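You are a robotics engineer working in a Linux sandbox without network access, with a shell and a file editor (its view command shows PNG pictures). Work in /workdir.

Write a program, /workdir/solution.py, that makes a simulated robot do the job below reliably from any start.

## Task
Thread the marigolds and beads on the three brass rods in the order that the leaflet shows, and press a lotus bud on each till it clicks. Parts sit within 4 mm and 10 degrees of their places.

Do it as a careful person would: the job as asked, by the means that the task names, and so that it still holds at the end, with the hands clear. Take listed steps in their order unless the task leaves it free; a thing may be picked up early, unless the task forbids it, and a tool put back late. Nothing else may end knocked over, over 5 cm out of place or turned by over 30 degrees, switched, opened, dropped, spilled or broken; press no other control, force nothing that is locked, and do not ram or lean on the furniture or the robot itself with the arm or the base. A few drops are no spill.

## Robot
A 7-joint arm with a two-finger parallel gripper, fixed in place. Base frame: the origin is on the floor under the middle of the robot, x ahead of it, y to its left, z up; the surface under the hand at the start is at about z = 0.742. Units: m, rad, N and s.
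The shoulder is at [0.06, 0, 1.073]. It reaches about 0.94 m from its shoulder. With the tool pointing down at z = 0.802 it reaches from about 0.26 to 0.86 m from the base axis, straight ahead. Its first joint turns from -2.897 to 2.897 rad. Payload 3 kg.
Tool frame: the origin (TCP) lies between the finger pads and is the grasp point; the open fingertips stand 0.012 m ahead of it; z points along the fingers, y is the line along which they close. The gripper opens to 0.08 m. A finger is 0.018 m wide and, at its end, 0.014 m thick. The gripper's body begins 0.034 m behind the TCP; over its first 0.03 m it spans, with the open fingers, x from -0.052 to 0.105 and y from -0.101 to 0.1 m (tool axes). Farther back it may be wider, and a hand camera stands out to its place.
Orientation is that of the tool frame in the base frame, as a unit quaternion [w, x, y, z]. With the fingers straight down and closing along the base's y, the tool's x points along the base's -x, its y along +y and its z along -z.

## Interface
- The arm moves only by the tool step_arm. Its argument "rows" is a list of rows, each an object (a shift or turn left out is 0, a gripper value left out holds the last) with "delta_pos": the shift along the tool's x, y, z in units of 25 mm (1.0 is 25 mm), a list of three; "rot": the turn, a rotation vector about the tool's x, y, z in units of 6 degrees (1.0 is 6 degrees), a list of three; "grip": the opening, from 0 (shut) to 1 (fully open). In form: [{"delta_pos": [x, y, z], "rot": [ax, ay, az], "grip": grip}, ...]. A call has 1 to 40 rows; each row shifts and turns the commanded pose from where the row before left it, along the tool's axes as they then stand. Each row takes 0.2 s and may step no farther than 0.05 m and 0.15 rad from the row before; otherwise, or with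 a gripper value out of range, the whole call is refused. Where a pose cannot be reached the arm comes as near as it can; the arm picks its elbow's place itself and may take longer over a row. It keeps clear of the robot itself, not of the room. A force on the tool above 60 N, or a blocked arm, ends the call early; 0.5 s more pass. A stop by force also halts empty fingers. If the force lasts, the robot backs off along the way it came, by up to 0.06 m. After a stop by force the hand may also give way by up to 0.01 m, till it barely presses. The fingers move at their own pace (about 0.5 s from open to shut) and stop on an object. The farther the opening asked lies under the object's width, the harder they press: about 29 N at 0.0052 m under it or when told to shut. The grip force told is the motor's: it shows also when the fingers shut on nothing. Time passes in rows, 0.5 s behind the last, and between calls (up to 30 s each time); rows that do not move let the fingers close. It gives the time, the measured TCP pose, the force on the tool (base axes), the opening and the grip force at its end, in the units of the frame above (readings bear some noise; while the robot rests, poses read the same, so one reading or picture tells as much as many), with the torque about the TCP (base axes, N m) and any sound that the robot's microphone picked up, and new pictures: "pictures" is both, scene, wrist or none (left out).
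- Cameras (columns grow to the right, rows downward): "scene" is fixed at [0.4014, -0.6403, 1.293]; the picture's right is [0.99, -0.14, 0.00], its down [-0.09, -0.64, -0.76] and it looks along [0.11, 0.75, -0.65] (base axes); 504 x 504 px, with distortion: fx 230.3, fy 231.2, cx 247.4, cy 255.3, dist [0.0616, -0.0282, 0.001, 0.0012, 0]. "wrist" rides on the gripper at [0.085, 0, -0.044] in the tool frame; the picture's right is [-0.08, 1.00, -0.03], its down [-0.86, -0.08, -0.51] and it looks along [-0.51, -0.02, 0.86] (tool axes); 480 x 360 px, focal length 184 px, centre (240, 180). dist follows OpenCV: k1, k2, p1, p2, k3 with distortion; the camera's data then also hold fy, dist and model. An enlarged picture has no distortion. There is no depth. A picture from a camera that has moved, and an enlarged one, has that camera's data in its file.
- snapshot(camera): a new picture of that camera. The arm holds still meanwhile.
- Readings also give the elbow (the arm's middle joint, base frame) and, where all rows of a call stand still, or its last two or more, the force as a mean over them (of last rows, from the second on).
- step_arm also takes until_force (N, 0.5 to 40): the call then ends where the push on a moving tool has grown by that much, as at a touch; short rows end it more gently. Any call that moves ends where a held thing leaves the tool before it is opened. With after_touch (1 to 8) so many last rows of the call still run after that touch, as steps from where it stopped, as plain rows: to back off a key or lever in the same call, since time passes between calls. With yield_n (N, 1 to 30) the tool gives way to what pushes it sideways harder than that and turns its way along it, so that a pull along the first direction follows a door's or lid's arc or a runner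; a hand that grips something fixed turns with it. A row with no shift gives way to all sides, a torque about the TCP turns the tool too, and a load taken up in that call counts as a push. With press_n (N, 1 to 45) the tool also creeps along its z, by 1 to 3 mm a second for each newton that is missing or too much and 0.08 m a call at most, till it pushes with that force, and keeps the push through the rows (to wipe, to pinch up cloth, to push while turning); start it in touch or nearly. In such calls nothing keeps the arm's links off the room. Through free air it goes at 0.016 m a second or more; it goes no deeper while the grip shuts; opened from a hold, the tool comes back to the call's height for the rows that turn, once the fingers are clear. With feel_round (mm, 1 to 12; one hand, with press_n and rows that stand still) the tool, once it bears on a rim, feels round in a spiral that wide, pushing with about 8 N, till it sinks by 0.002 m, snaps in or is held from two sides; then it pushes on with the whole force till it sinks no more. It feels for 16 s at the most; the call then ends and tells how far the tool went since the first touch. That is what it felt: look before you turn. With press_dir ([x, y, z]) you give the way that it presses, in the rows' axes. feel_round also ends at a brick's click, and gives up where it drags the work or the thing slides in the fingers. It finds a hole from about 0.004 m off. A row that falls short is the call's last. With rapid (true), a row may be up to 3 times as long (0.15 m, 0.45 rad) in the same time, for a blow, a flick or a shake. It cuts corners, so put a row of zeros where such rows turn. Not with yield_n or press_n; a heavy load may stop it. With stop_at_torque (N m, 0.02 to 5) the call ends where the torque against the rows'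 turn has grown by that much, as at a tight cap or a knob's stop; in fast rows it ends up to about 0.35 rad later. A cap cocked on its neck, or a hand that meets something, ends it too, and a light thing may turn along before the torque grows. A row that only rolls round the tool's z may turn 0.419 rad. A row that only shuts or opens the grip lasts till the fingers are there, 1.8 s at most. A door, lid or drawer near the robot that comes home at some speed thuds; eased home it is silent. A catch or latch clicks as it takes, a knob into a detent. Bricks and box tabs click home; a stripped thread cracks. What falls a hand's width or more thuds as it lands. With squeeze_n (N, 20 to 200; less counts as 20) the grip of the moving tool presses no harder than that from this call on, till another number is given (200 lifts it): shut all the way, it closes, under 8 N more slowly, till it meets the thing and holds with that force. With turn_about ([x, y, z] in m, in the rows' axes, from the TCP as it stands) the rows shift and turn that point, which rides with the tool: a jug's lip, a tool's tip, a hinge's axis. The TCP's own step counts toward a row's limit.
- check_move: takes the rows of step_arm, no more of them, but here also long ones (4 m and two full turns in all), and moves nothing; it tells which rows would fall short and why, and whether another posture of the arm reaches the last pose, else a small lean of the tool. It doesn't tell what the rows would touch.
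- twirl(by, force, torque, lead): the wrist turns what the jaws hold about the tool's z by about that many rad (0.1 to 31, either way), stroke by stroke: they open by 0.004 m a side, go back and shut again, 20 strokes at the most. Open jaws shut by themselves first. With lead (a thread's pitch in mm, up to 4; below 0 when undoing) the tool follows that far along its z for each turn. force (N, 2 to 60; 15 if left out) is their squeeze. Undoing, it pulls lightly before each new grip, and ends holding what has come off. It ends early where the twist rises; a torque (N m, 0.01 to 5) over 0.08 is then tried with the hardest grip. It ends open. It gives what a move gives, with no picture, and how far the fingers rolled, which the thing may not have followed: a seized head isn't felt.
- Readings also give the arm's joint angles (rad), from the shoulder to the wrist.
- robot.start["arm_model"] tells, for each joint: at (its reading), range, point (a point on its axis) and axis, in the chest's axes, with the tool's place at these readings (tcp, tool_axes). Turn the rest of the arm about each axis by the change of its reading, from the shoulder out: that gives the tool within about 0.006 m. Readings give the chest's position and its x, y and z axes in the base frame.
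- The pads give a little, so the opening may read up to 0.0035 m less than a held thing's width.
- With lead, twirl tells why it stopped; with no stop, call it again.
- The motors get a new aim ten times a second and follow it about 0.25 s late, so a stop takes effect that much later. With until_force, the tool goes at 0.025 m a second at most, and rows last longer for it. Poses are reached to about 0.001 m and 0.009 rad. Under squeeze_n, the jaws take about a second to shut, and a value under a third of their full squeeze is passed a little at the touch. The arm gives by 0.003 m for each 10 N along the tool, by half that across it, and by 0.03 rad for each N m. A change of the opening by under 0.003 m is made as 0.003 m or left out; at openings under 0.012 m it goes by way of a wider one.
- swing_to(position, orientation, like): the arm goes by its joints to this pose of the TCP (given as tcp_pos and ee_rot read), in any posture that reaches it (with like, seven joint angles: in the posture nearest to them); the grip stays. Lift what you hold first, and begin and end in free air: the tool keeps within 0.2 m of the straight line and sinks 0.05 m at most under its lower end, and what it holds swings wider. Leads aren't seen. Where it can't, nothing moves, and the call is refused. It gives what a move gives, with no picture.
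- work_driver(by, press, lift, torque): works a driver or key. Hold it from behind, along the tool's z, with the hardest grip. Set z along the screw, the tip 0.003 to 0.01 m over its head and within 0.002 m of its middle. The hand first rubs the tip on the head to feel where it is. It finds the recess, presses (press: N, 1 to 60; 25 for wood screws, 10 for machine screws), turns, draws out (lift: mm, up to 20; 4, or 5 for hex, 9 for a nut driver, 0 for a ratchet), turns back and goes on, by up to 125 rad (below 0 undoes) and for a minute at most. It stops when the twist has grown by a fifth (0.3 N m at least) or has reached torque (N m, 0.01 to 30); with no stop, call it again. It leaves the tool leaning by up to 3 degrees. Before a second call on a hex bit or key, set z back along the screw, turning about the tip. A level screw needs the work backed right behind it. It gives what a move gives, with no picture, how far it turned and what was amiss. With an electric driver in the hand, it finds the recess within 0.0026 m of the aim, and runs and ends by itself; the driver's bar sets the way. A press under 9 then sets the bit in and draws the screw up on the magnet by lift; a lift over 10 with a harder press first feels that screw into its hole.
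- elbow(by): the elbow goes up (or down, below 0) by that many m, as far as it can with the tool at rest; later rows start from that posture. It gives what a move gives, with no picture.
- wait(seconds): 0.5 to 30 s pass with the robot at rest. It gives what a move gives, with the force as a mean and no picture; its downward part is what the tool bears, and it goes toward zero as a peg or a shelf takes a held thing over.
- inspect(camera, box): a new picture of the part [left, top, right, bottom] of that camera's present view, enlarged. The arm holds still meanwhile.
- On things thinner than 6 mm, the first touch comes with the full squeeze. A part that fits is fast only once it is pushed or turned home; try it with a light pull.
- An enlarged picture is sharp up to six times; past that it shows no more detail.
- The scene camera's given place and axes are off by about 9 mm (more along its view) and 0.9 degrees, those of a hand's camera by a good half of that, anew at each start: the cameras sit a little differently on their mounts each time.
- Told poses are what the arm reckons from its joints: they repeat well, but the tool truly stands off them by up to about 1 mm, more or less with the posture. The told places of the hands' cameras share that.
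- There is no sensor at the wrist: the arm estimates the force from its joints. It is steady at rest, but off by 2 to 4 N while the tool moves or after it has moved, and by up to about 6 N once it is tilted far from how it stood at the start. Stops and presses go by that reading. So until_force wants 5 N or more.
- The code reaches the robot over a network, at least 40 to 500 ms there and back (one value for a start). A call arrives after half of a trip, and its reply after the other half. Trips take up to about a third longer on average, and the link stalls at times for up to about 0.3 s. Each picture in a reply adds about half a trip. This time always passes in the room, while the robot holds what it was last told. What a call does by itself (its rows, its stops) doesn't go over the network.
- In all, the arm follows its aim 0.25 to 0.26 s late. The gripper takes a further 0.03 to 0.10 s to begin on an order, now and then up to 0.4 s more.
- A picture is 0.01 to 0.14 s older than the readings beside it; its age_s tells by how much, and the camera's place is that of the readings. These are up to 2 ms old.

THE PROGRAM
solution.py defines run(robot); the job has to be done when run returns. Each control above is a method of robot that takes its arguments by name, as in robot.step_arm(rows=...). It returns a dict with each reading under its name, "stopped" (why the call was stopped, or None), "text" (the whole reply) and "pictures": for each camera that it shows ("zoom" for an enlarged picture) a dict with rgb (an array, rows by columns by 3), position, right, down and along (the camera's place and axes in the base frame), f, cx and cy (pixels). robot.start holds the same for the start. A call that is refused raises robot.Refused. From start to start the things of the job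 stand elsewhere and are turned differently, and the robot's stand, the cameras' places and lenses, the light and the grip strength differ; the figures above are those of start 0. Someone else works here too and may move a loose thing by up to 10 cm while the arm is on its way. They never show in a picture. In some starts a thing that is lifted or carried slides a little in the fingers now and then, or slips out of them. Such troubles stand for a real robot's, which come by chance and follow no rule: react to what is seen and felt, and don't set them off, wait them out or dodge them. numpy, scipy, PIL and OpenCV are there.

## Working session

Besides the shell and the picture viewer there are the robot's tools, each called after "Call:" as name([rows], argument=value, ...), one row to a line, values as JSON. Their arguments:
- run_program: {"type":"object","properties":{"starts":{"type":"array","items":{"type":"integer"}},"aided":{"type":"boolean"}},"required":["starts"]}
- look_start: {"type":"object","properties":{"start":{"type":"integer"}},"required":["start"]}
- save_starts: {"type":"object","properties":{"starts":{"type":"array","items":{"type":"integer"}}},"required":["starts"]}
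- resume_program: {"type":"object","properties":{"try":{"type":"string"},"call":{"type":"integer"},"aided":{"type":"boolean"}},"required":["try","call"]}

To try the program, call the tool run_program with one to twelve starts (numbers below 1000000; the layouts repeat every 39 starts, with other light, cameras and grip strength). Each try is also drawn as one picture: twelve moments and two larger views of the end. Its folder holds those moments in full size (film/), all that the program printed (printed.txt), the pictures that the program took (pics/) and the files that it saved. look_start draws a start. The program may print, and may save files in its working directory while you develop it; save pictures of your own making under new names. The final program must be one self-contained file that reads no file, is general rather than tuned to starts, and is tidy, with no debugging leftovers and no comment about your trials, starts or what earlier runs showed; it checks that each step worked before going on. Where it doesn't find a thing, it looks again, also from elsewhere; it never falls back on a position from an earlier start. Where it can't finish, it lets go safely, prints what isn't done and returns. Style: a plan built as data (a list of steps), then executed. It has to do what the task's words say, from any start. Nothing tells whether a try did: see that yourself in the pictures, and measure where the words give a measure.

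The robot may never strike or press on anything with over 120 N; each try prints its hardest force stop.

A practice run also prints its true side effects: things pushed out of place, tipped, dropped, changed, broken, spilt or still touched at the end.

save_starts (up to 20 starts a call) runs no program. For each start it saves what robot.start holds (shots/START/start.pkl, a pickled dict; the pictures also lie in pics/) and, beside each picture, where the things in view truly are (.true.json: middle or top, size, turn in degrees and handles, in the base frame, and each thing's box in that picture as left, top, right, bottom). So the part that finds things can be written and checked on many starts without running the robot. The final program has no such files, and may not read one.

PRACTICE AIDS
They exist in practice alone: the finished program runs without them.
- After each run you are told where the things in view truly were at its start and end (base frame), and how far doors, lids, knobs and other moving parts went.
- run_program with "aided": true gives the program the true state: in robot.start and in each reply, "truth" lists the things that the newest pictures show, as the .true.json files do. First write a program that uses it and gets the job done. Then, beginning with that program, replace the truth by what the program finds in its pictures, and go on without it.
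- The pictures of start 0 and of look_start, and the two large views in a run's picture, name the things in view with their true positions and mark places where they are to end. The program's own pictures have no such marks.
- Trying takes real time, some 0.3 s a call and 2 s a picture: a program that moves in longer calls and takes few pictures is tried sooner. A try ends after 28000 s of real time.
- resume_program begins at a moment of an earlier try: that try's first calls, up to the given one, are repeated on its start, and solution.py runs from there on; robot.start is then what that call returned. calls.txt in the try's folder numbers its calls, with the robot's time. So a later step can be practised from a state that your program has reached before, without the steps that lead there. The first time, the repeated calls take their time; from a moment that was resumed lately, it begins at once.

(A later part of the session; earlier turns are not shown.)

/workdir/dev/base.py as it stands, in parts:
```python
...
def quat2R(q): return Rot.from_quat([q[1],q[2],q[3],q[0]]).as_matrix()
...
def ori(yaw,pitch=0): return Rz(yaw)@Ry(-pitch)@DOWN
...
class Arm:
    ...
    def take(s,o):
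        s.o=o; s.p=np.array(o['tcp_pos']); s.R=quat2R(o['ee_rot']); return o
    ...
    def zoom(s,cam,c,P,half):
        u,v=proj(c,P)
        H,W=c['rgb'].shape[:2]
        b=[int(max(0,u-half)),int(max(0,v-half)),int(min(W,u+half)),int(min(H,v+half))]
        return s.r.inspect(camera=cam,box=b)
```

View /workdir/view/a.png

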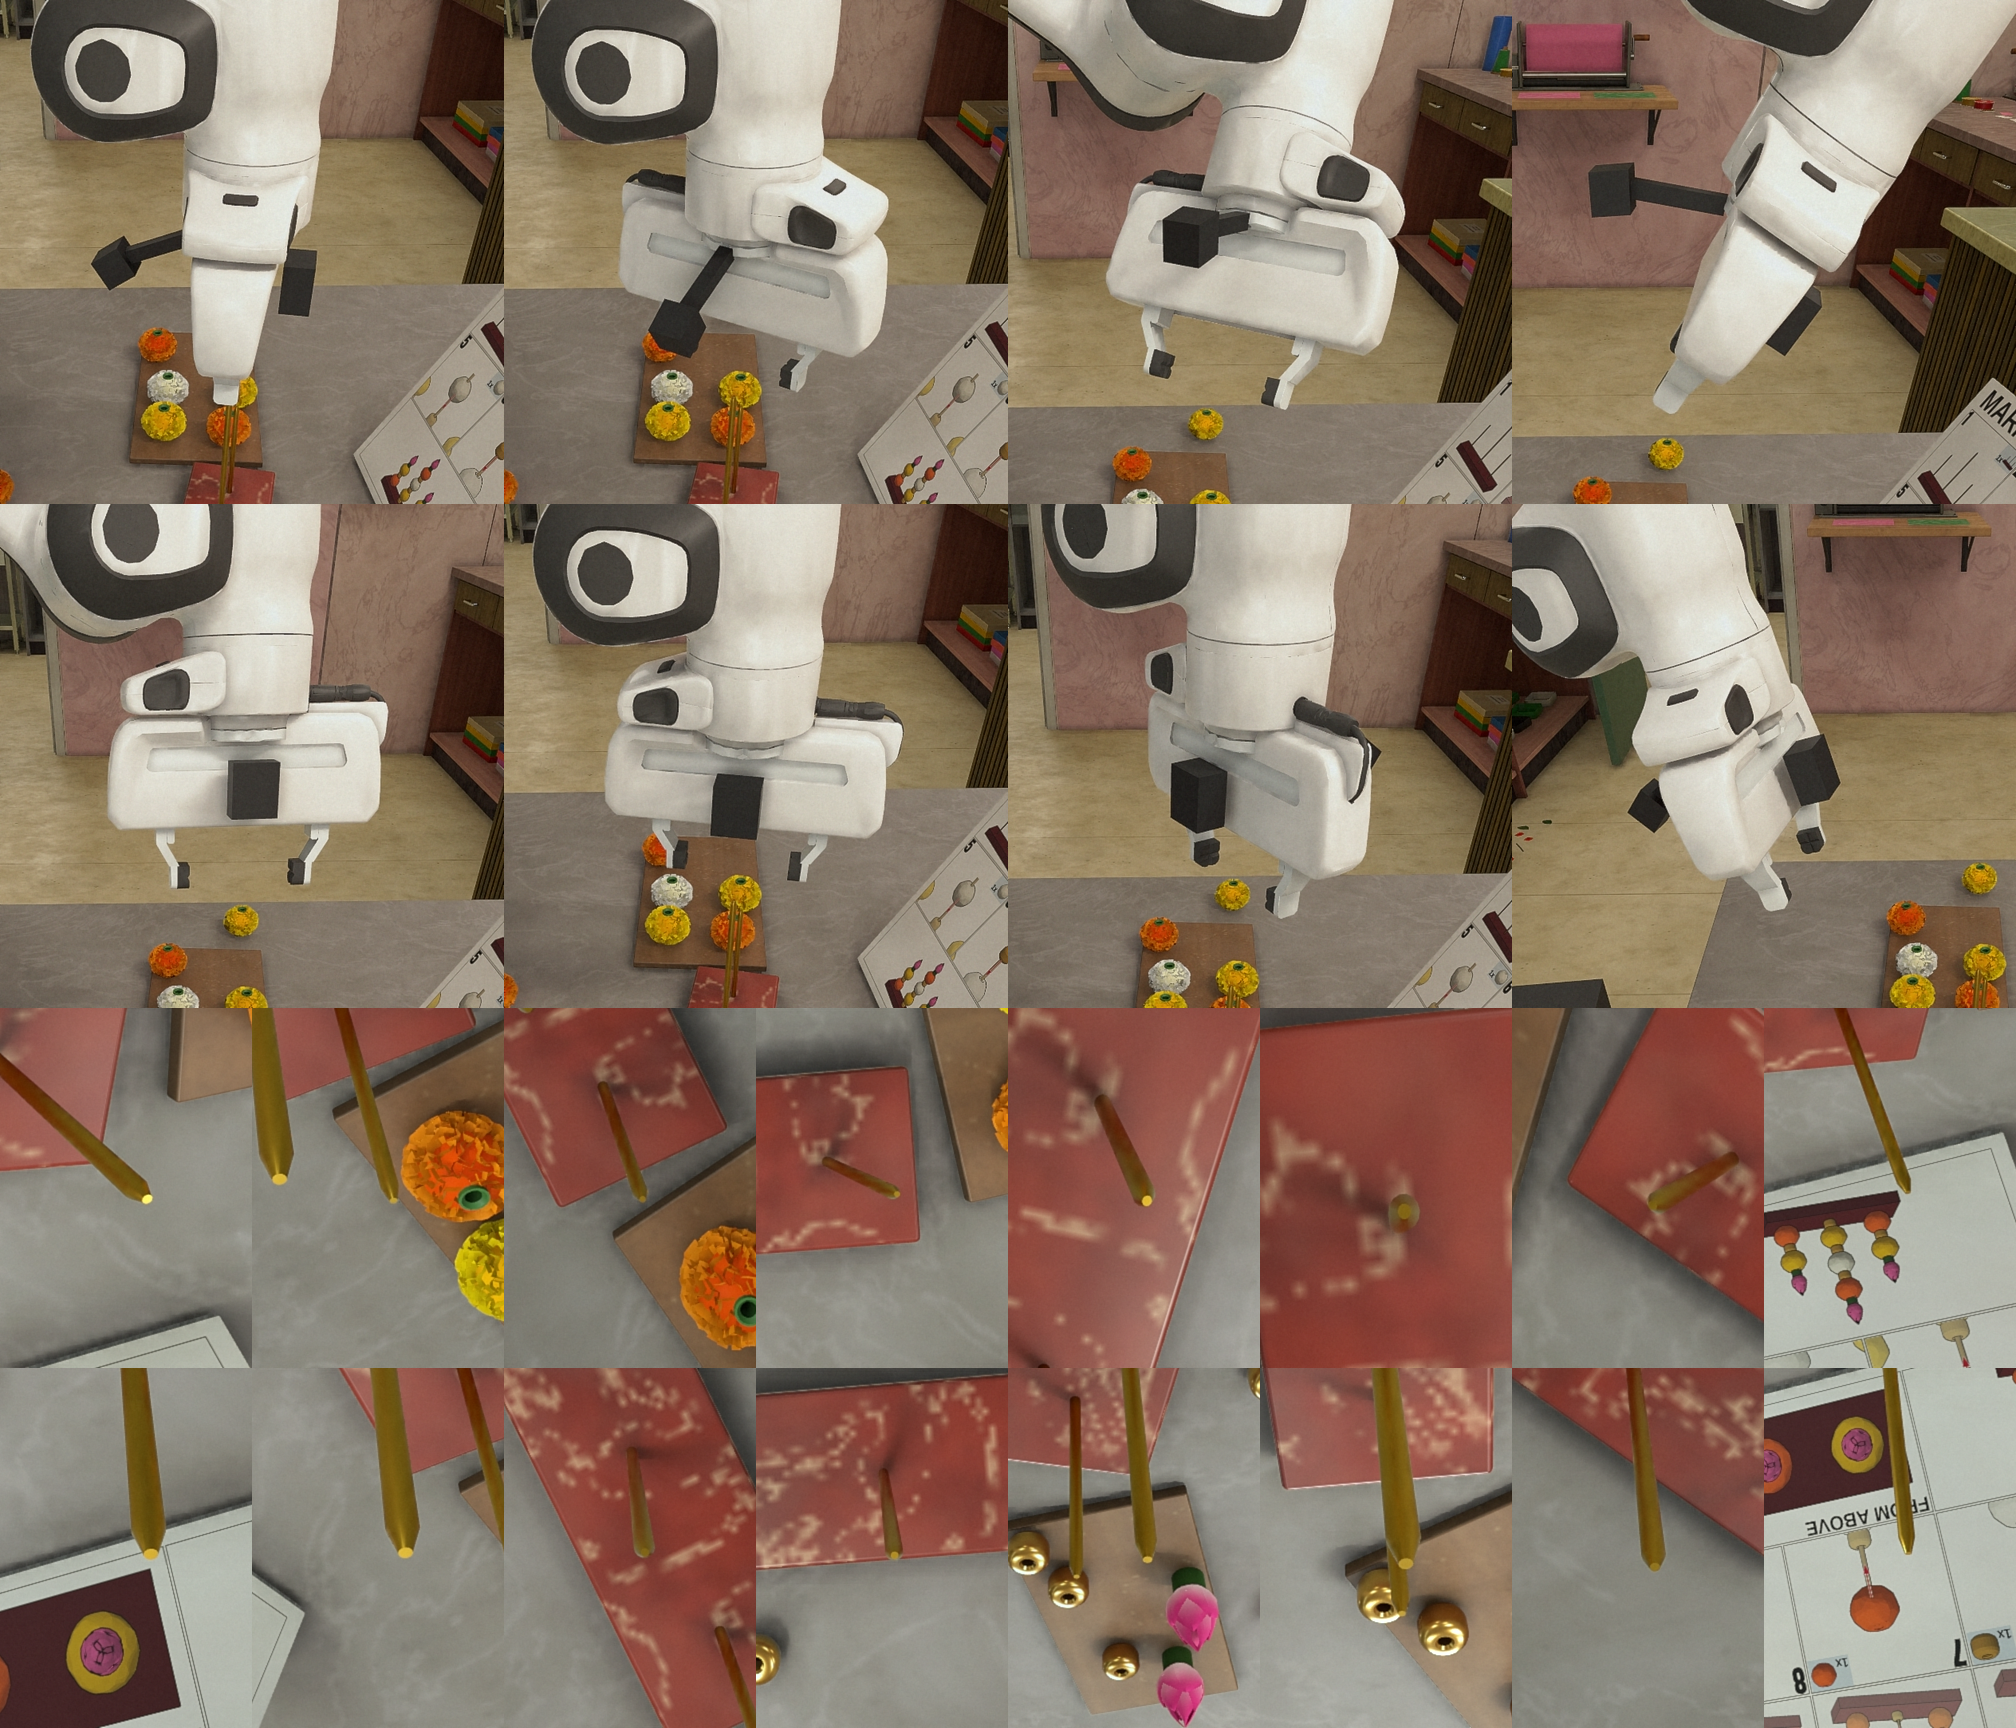

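```bash
cd /workdir; cat > dev/ba0.py <<'E'
import sys;sys.path.insert(0,'dev');from base import *
from scipy.optimize import least_squares
np.set_printoptions(precision=4,suppress=True,linewidth=150)
S,Z,H=pickle.load(open('runs/005_start0/S.pkl','rb'))
def CR(c): return np.array([c['right'],c['down'],c['along']]).T
for o in S:
    w=o['pictures']['wrist'];R=quat2R(o['ee_rot'])
    print(CR(w).T@(np.array(o['tcp_pos'])-w['position']), Rot.from_matrix(R.T@CR(w)).as_rotvec(), w['age_s'])
M=Rot.from_matrix([quat2R(o['ee_rot']).T@CR(o['pictures']['wrist']) for o in S]).mean().as_matrix()
t0=[(147,1198),(393,1200),(642,1197),(896,1194),(1146,1200),(1404,1211),(1655,1203),(1907,1192)]
t1=[(150,1553),(405,1552),(645,1553),(894,1556),(1146,1559),(1405,1563),(1655,1566),(1907,1553)]
def res(x):
    r=[]
    for k,t in enumerate((t0,t1)):
        for i,(u,v) in enumerate(t):
            c=Z[i][k]; R=quat2R(S[i]['ee_rot'])
            C=R@Rot.from_rotvec(x[3:6]).as_matrix()@R.T@CR(c); p=c['position']+R@x[:3]
            d=C.T@(x[6+3*k:9+3*k]-p)
            uv=np.array([u-252*i+114+.5,v-1008-360*k+.5])
            r+=list((d[:2]-(uv-[c['cx'],c['cy']])/c['f']*d[2])*1000)
    return np.array(r)
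r=least_squares(res,np.r_[np.zeros(6),.58,-.05,.87,.55,-.13,.94]); print(r.x,r.fun)
# sift
sift=cv2.SIFT_create(contrastThreshold=0.01,enable_precise_upscale=True)
F=[]
for o in S:
    g=cv2.cvtColor(o['pictures']['wrist']['rgb'],cv2.COLOR_RGB2GRAY)
    k,d=sift.detectAndCompute(g,None); F.append((np.array([p.pt for p in k])+.5,d)); print(len(k))
def rays(c,uv):
    d=np.c_[(uv-[c['cx'],c['cy']])/c['f'],np.ones(len(uv))]; return d/np.linalg.norm(d,axis=1)[:,None]
P=[]
for i in range(8):
    for j in range(i):
        m=[a for a,b in cv2.BFMatcher().knnMatch(F[i][1],F[j][1],k=2) if a.distance<0.7*b.distance]
        if len(m)>5: P.append((i,j,F[i][0][[a.queryIdx for a in m]],F[j][0][[a.trainIdx for a in m]]))
def res2(x,keep=None):
    r=[]
    for i,j,a,b in P:
        q=[]
        for k,uv in((i,a),(j,b)):
            c=dict(S[k]['pictures']['wrist']); R=CR(c)@M.T
            if len(x)>6:c['f']*=1+x[6]; c['cx']+=x[7];c['cy']+=x[8]
            q.append((c['position']+R@x[:3],rays(c,uv)@(R@Rot.from_rotvec(x[3:6]).as_matrix()@M).T))
        t=q[1][0]-q[0][0]; n=np.cross(q[0][1],q[1][1])
        e=n@t/np.sqrt((np.cross(t,q[0][1])**2).sum(1)+(np.cross(t,q[1][1])**2).sum(1))*183
        e[np.linalg.norm(a-b,axis=1)<3]=100
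        r.append(e)
    r=np.concatenate(r)
    return r if keep is None else r[keep]
for n in (6,9):
    x=np.zeros(n)
    for th in(8,2,.8):
        k=abs(res2(x))<th
        r=least_squares(res2,x,args=(k,),loss='cauchy',f_scale=th/4,x_scale=0.01); x=r.x
        print(k.sum(),len(k),x,np.median(abs(r.fun)))
    print(np.sqrt(np.diag(np.linalg.inv(r.jac.T@r.jac)))*0.2)
E
python3 dev/ba0.py
```

```text
[0.005  0.0512 0.0819] [-0.4223 -0.4171  1.616 ] 0.056
[0.0053 0.0513 0.0821] [-0.4234 -0.4165  1.6179] 0.044
[0.0052 0.0512 0.082 ] [-0.4237 -0.4163  1.6154] 0.038
[0.0051 0.0514 0.082 ] [-0.4228 -0.4179  1.6158] 0.052
[0.005  0.0511 0.0818] [-0.4237 -0.42    1.6157] 0.045
[0.0053 0.051  0.0822] [-0.4239 -0.4196  1.6151] 0.039
[0.0054 0.0512 0.0819] [-0.4244 -0.4196  1.6144] 0.029
[0.0049 0.0515 0.082 ] [-0.4233 -0.4185  1.6151] 0.049
[ 0.0044 -0.0032 -0.0036  0.0014  0.0043 -0.0018  0.5831 -0.0459  0.8736  0.5513 -0.1339  0.9465] [-0.0888  0.0522  0.1205 -0.4279 -0.0556  0.0484 -0.2777  0.1149  0.3313 -0.2164 -0.0164  0.1337 -0.3917  0.1753  0.2078  0.2653 -0.0835  0.0995
 -0.0037  0.024   0.0132 -0.1417 -0.0383 -0.0741  0.297  -0.2937 -0.198   0.0112  0.08    0.122   0.1024  0.1042]
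1541
1460
1504
1296
1681
1428
1537
1552
1744 2434 [ 0.005  -0.0032 -0.0054 -0.0019  0.0065  0.0013] 0.12604869005161787
1654 2434 [ 0.0048 -0.0033 -0.0051 -0.0022  0.0064  0.0015] 0.11469627099477554
1605 2434 [ 0.0047 -0.0033 -0.0051 -0.0023  0.0064  0.0015] 0.11114420566124066
[0.0002 0.0001 0.0002 0.0003 0.0003 0.0003]
1744 2434 [ 0.0054 -0.0028 -0.0053 -0.0025  0.0071 -0.0002  0.0026  0.4    -0.4461] 0.1285776005813658
1653 2434 [ 0.0046 -0.0033 -0.0042 -0.0018  0.0084  0.0018 -0.0034 -0.1459 -0.5001] 0.11141677293772692
1606 2434 [ 0.0045 -0.0034 -0.0041 -0.0018  0.0086  0.0021 -0.004  -0.2433 -0.5203] 0.10482510195693422
[0.0003 0.0001 0.0003 0.0003 0.0006 0.0004 0.0013 0.0976 0.1225]
```

```bash
cd /workdir; cat > dev/base2.py <<'E'
class Arm2(Arm):
    def __init__(s,robot):
        super().__init__(robot); s.cp=s.p.copy(); s.cR=s.R.copy(); s.log=[]
    def go(s,p,R=None,step=0.04,turn=0.13,grip=None,rest=0,**k):
        R=s.cR if R is None else R
        p=np.array(p,float)
        rows=s.rows(p,R,step,turn,s.cp,s.cR)+[{}]*rest
        if grip is not None: rows[0]['grip']=grip/0.08
        o=s.take(s.r.step_arm(rows=rows,**k))
        s.cp,s.cR=(p,R) if not o['stopped'] else (s.p.copy(),s.R.copy())
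        extra=[l for l in o['text'].split('\n') if l.split(':')[0] not in ('clock','tcp_pos','ee_rot','wrist_force','torque','grip_width','grip_force','joint angles','elbow',"joints allow a turn about the tool's z of",'chest position','chest axes')]
        print('go',np.round(p,4),'err',np.round((s.p-p)*1000,1),np.round(np.degrees(Rot.from_matrix(s.R@R.T).as_rotvec()),2),o['stopped'],o['wrist_force'],o['grip_width'],o['grip_force'],o['clock'],extra)
        return o
    def shot(s,P=None,half=60):
        if not hasattr(s,'M'):
            w=s.r.start['pictures']['wrist'];R=quat2R(s.r.start['ee_rot'])
            s.M={k:R.T@w[k] for k in('right','down','along')}; s.M.update(position=R.T@(w['position']-s.r.start['tcp_pos']),f=w['f'],cx=240,cy=180,rgb=w['rgb'])
        P=s.p+0.008*s.R[:,2] if P is None else P
        z=s.zoom('wrist',s.M,s.R.T@(P-s.p),half)
        s.log.append((s.o,z))
        for t in z.get('truth',[]):
            if np.linalg.norm(t['centre']-P)<0.03 and 'plinth' not in t['name']: print('   truth',t['name'],t['centre'],np.round(s.R.T@(t['centre']-s.p),4),t['tilt'])
        return z
E
cat > dev/e4.py <<'E'
def run(robot):
    a=Arm2(robot)
    L=np.array([0.5831,-0.0459,0.8736]);M=np.array([0.5513,-0.1339,0.9465]);Rr=np.array([0.5195,-0.2219,0.8736])
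    Z=np.array([0,0,1.])
    for p,h,below,tip in (([.557,.258,.7705],0.002,0.0195,L),([.509,-.446,.7595],0.005,0.0085,M),([.545,-.46,.778],0,0.027,Rr)):
        p=np.array(p); y=np.arctan2(p[1],p[0]-.06)
        a.go([p[0],p[1],1.03],ori(y),grip=0.07 if tip is L else 0.045)
        a.go(p+0.04*Z)
        a.go(p+h*Z,step=0.01); a.shot()
        a.go(a.cp,grip=0,squeeze_n=20,rest=6); a.shot()
        a.go([p[0],p[1],1.03]); a.shot()
        b=below+h
        a.go([tip[0],tip[1],1.03],ori(-0.3))
        for off in ([0,0],[.0015,0],[.0025,0],[.0035,0],[0,.0015],[0,.0025],[0,.0035],[0,0]):
            q=tip+a.cR@np.r_[off,0]
            a.go(q+Z*(b+0.006),step=0.02); a.shot(); print('OFF',off)
            a.go(q+Z*(b-0.014),step=0.002,until_force=6); a.shot()
            if off!=[0,0]: a.go(a.p+Z*0.015,step=0.005)
        if tip is Rr:
            for i in range(14):
                o=a.go(a.cp-Z*0.0015,rest=2)
                if abs(o['wrist_force'][2])>45: break
            a.shot()
        else:
            a.go(q-Z*0.022,step=0.004,until_force=6); a.shot()
        a.go(a.cp,grip=0.07,rest=4); a.shot()
        a.go([tip[0],tip[1],1.03],pictures='both')
    pickle.dump(a.log,open('log.pkl','wb'))
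E
cat dev/base.py dev/base2.py dev/e4.py > solution.py
```

```text
(no output)
```

Call:
run_program(starts=[0], aided=true)

```text
start 0: the program ran to its end; ended at 160 s after 169 calls; force stops 3, the hardest at 60 N; side effects: none; picture: runs/006_start0/film.png
truly, at the start (base frame, m): spire plinth middle [0.552, -0.134, 0.845], turned -110.0 degrees; silk marigold middle [0.557, 0.258, 0.77], turned -10.0 degrees; gilt bead middle [0.615, -0.237, 0.751], turned -135.0 degrees; silk marigold middle [0.685, 0.371, 0.762], turned 23.0 degrees; gilt bead middle [0.702, -0.438, 0.751], turned -59.0 degrees; silk marigold middle [0.635, 0.136, 0.77], turned -136.0 degrees; gilt bead middle [0.509, -0.446, 0.759], turned 91.0 degrees; silk marigold middle [0.553, 0.151, 0.77], turned -40.0 degrees; gilt bead middle [0.489, -0.365, 0.759], turned -27.0 degrees; silk marigold middle [0.335, 0.003, 0.762], turned -8.0 degrees; silk marigold middle [0.608, 0.062, 0.77], turned -166.0 degrees; gilt bead middle [0.472, -0.33, 0.759], turned -164.0 degrees; silk marigold middle [0.537, 0.085, 0.77], turned -109.0 degrees; lotus bud middle [0.56, -0.381, 0.778], turned -83.0 degrees; lotus bud middle [0.545, -0.46, 0.778], turned -46.0 degrees; lotus bud middle [0.625, -0.432, 0.758], turned 47.0 degrees
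truly, at the end (base frame, m): spire plinth middle [0.563, -0.147, 0.845], turned -110.0 degrees; silk marigold middle [0.574, 0.016, 0.773], turned 43.0 degrees; gilt bead middle [0.615, -0.237, 0.751], turned -135.0 degrees; gilt bead middle [0.702, -0.438, 0.751], turned -59.0 degrees; silk marigold middle [0.635, 0.136, 0.77], turned -136.0 degrees; gilt bead middle [0.574, -0.136, 0.775], turned 127.0 degrees; silk marigold middle [0.553, 0.151, 0.77], turned -40.0 degrees; gilt bead middle [0.489, -0.365, 0.759], turned -27.0 degrees; silk marigold middle [0.335, 0.003, 0.762], turned -8.0 degrees; silk marigold middle [0.608, 0.063, 0.77], turned -166.0 degrees; gilt bead middle [0.472, -0.331, 0.759], turned -164.0 degrees; silk marigold middle [0.537, 0.085, 0.77], turned -109.0 degrees; lotus bud middle [0.56, -0.381, 0.778], turned -83.0 degrees; lotus bud middle [0.504, -0.219, 0.793], turned -41.0 degrees; lotus bud middle [0.625, -0.432, 0.758], turned 47.0 degrees; bead board middle [0.521, -0.416, 0.747], turned -85.0 degrees
]', 'stops so far: 3, the hardest at 60 N']
go [ 0.5188 -0.2219  0.9017] err [0.6 0.1 4.8] [ 0.6  -0.56  0.35] None [-0.4, 0.7, 8.7] 0.0302 17.2 144.4 ['mean force: [-0.57, 0.76, 8.91]', 'stops so far: 3, the hardest at 60 N']
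go [ 0.5188 -0.2219  0.9002] err [ 0.6 -0.1  5.2] [ 0.89 -0.95  0.35] None [-0.6, 1.1, 10.2] 0.0302 17.7 145.6 ['mean force: [-0.38, 1.24, 11.73]', 'stops so far: 3, the hardest at 60 N']
go [ 0.5188 -0.2219  0.8987] err [ 0.7 -0.1  6.6] [ 1.   -0.97  0.46] None [-0.8, 2.1, 11.4] 0.0302 17.5 146.9 ['mean force: [-0.66, 2.01, 11.24]', 'stops so far: 3, the hardest at 60 N']
go [ 0.5188 -0.2219  0.8972] err [1.3 0.2 7.4] [ 1.29 -1.37  0.57] None [-2.2, 1.8, 14.9] 0.0302 17.5 148.1 ['mean force: [-1.76, 1.11, 14.94]', 'stops so far: 3, the hardest at 60 N']
go [ 0.5188 -0.2219  0.8957] err [1.6 0.3 8.5] [ 1.5  -1.52  0.69] None [-3.5, 1.8, 17.0] 0.0302 17.2 149.3 ['mean force: [-3.26, 1.34, 16.83]', 'stops so far: 3, the hardest at 60 N']
go [ 0.5188 -0.2219  0.8942] err [1.9 0.5 9.7] [ 1.69 -1.78  0.68] None [-2.0, 3.2, 19.7] 0.0302 17.7 150.5 ['mean force: [-2.06, 3.27, 19.9]', 'stops so far: 3, the hardest at 60 N']
go [ 0.5188 -0.2219  0.8927] err [ 2.1  0.6 10.8] [ 1.92 -1.81  0.69] None [-1.6, 4.4, 20.5] 0.0302 17.7 151.7 ['mean force: [-1.97, 4.34, 20.71]', 'stops so far: 3, the hardest at 60 N']
go [ 0.5188 -0.2219  0.8912] err [ 2.1  0.7 12. ] [ 1.98 -2.17  0.91] None [-2.3, 4.4, 22.6] 0.0302 17.3 152.8 ['mean force: [-2.26, 4.37, 22.55]', 'stops so far: 3, the hardest at 60 N']
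go [ 0.5188 -0.2219  0.8897] err [ 2.5  0.8 13. ] [ 2.3  -2.34  1.02] None [-3.9, 4.3, 25.0] 0.0302 17.6 154.0 ['mean force: [-3.65, 4.24, 24.76]', 'stops so far: 3, the hardest at 60 N']
go [ 0.5188 -0.2219  0.8882] err [ 0.1 -1.2  0.1] [-0.42  0.3   0.  ] None [1.4, -1.3, 0.0] 0.0302 17.5 155.2 ['mean force: [0.86, -1.29, -0.07]', 'stops so far: 3, the hardest at 60 N']
go [ 0.5188 -0.2219  0.8867] err [ 0.2 -1.1  0.4] [-0.42  0.3   0.  ] None [0.2, -0.4, 0.0] 0.0302 17.2 156.4 ['mean force: [0.14, -0.3, 0.1]', 'stops so far: 3, the hardest at 60 N']
   truth lotus bud [0.519, -0.223, 0.887] [ 0.     -0.      0.0001] 2
go [ 0.5188 -0.2219  0.8867] err [ 0.3 -1.1  0.4] [-0.42  0.3   0.  ] None [0.6, -0.5, -0.2] 0.0702 0.1 158.3 ['mean force: [0.55, -0.49, -0.13]', 'stops so far: 3, the hardest at 60 N']
go [ 0.5195 -0.2219  1.03  ] err [ 0.5 -0.1  0. ] [-0.42  0.3   0.  ] None [1.6, -1.2, -0.3] 0.0702 0.1 159.8 ['stops so far: 3, the hardest at 60 N']
```

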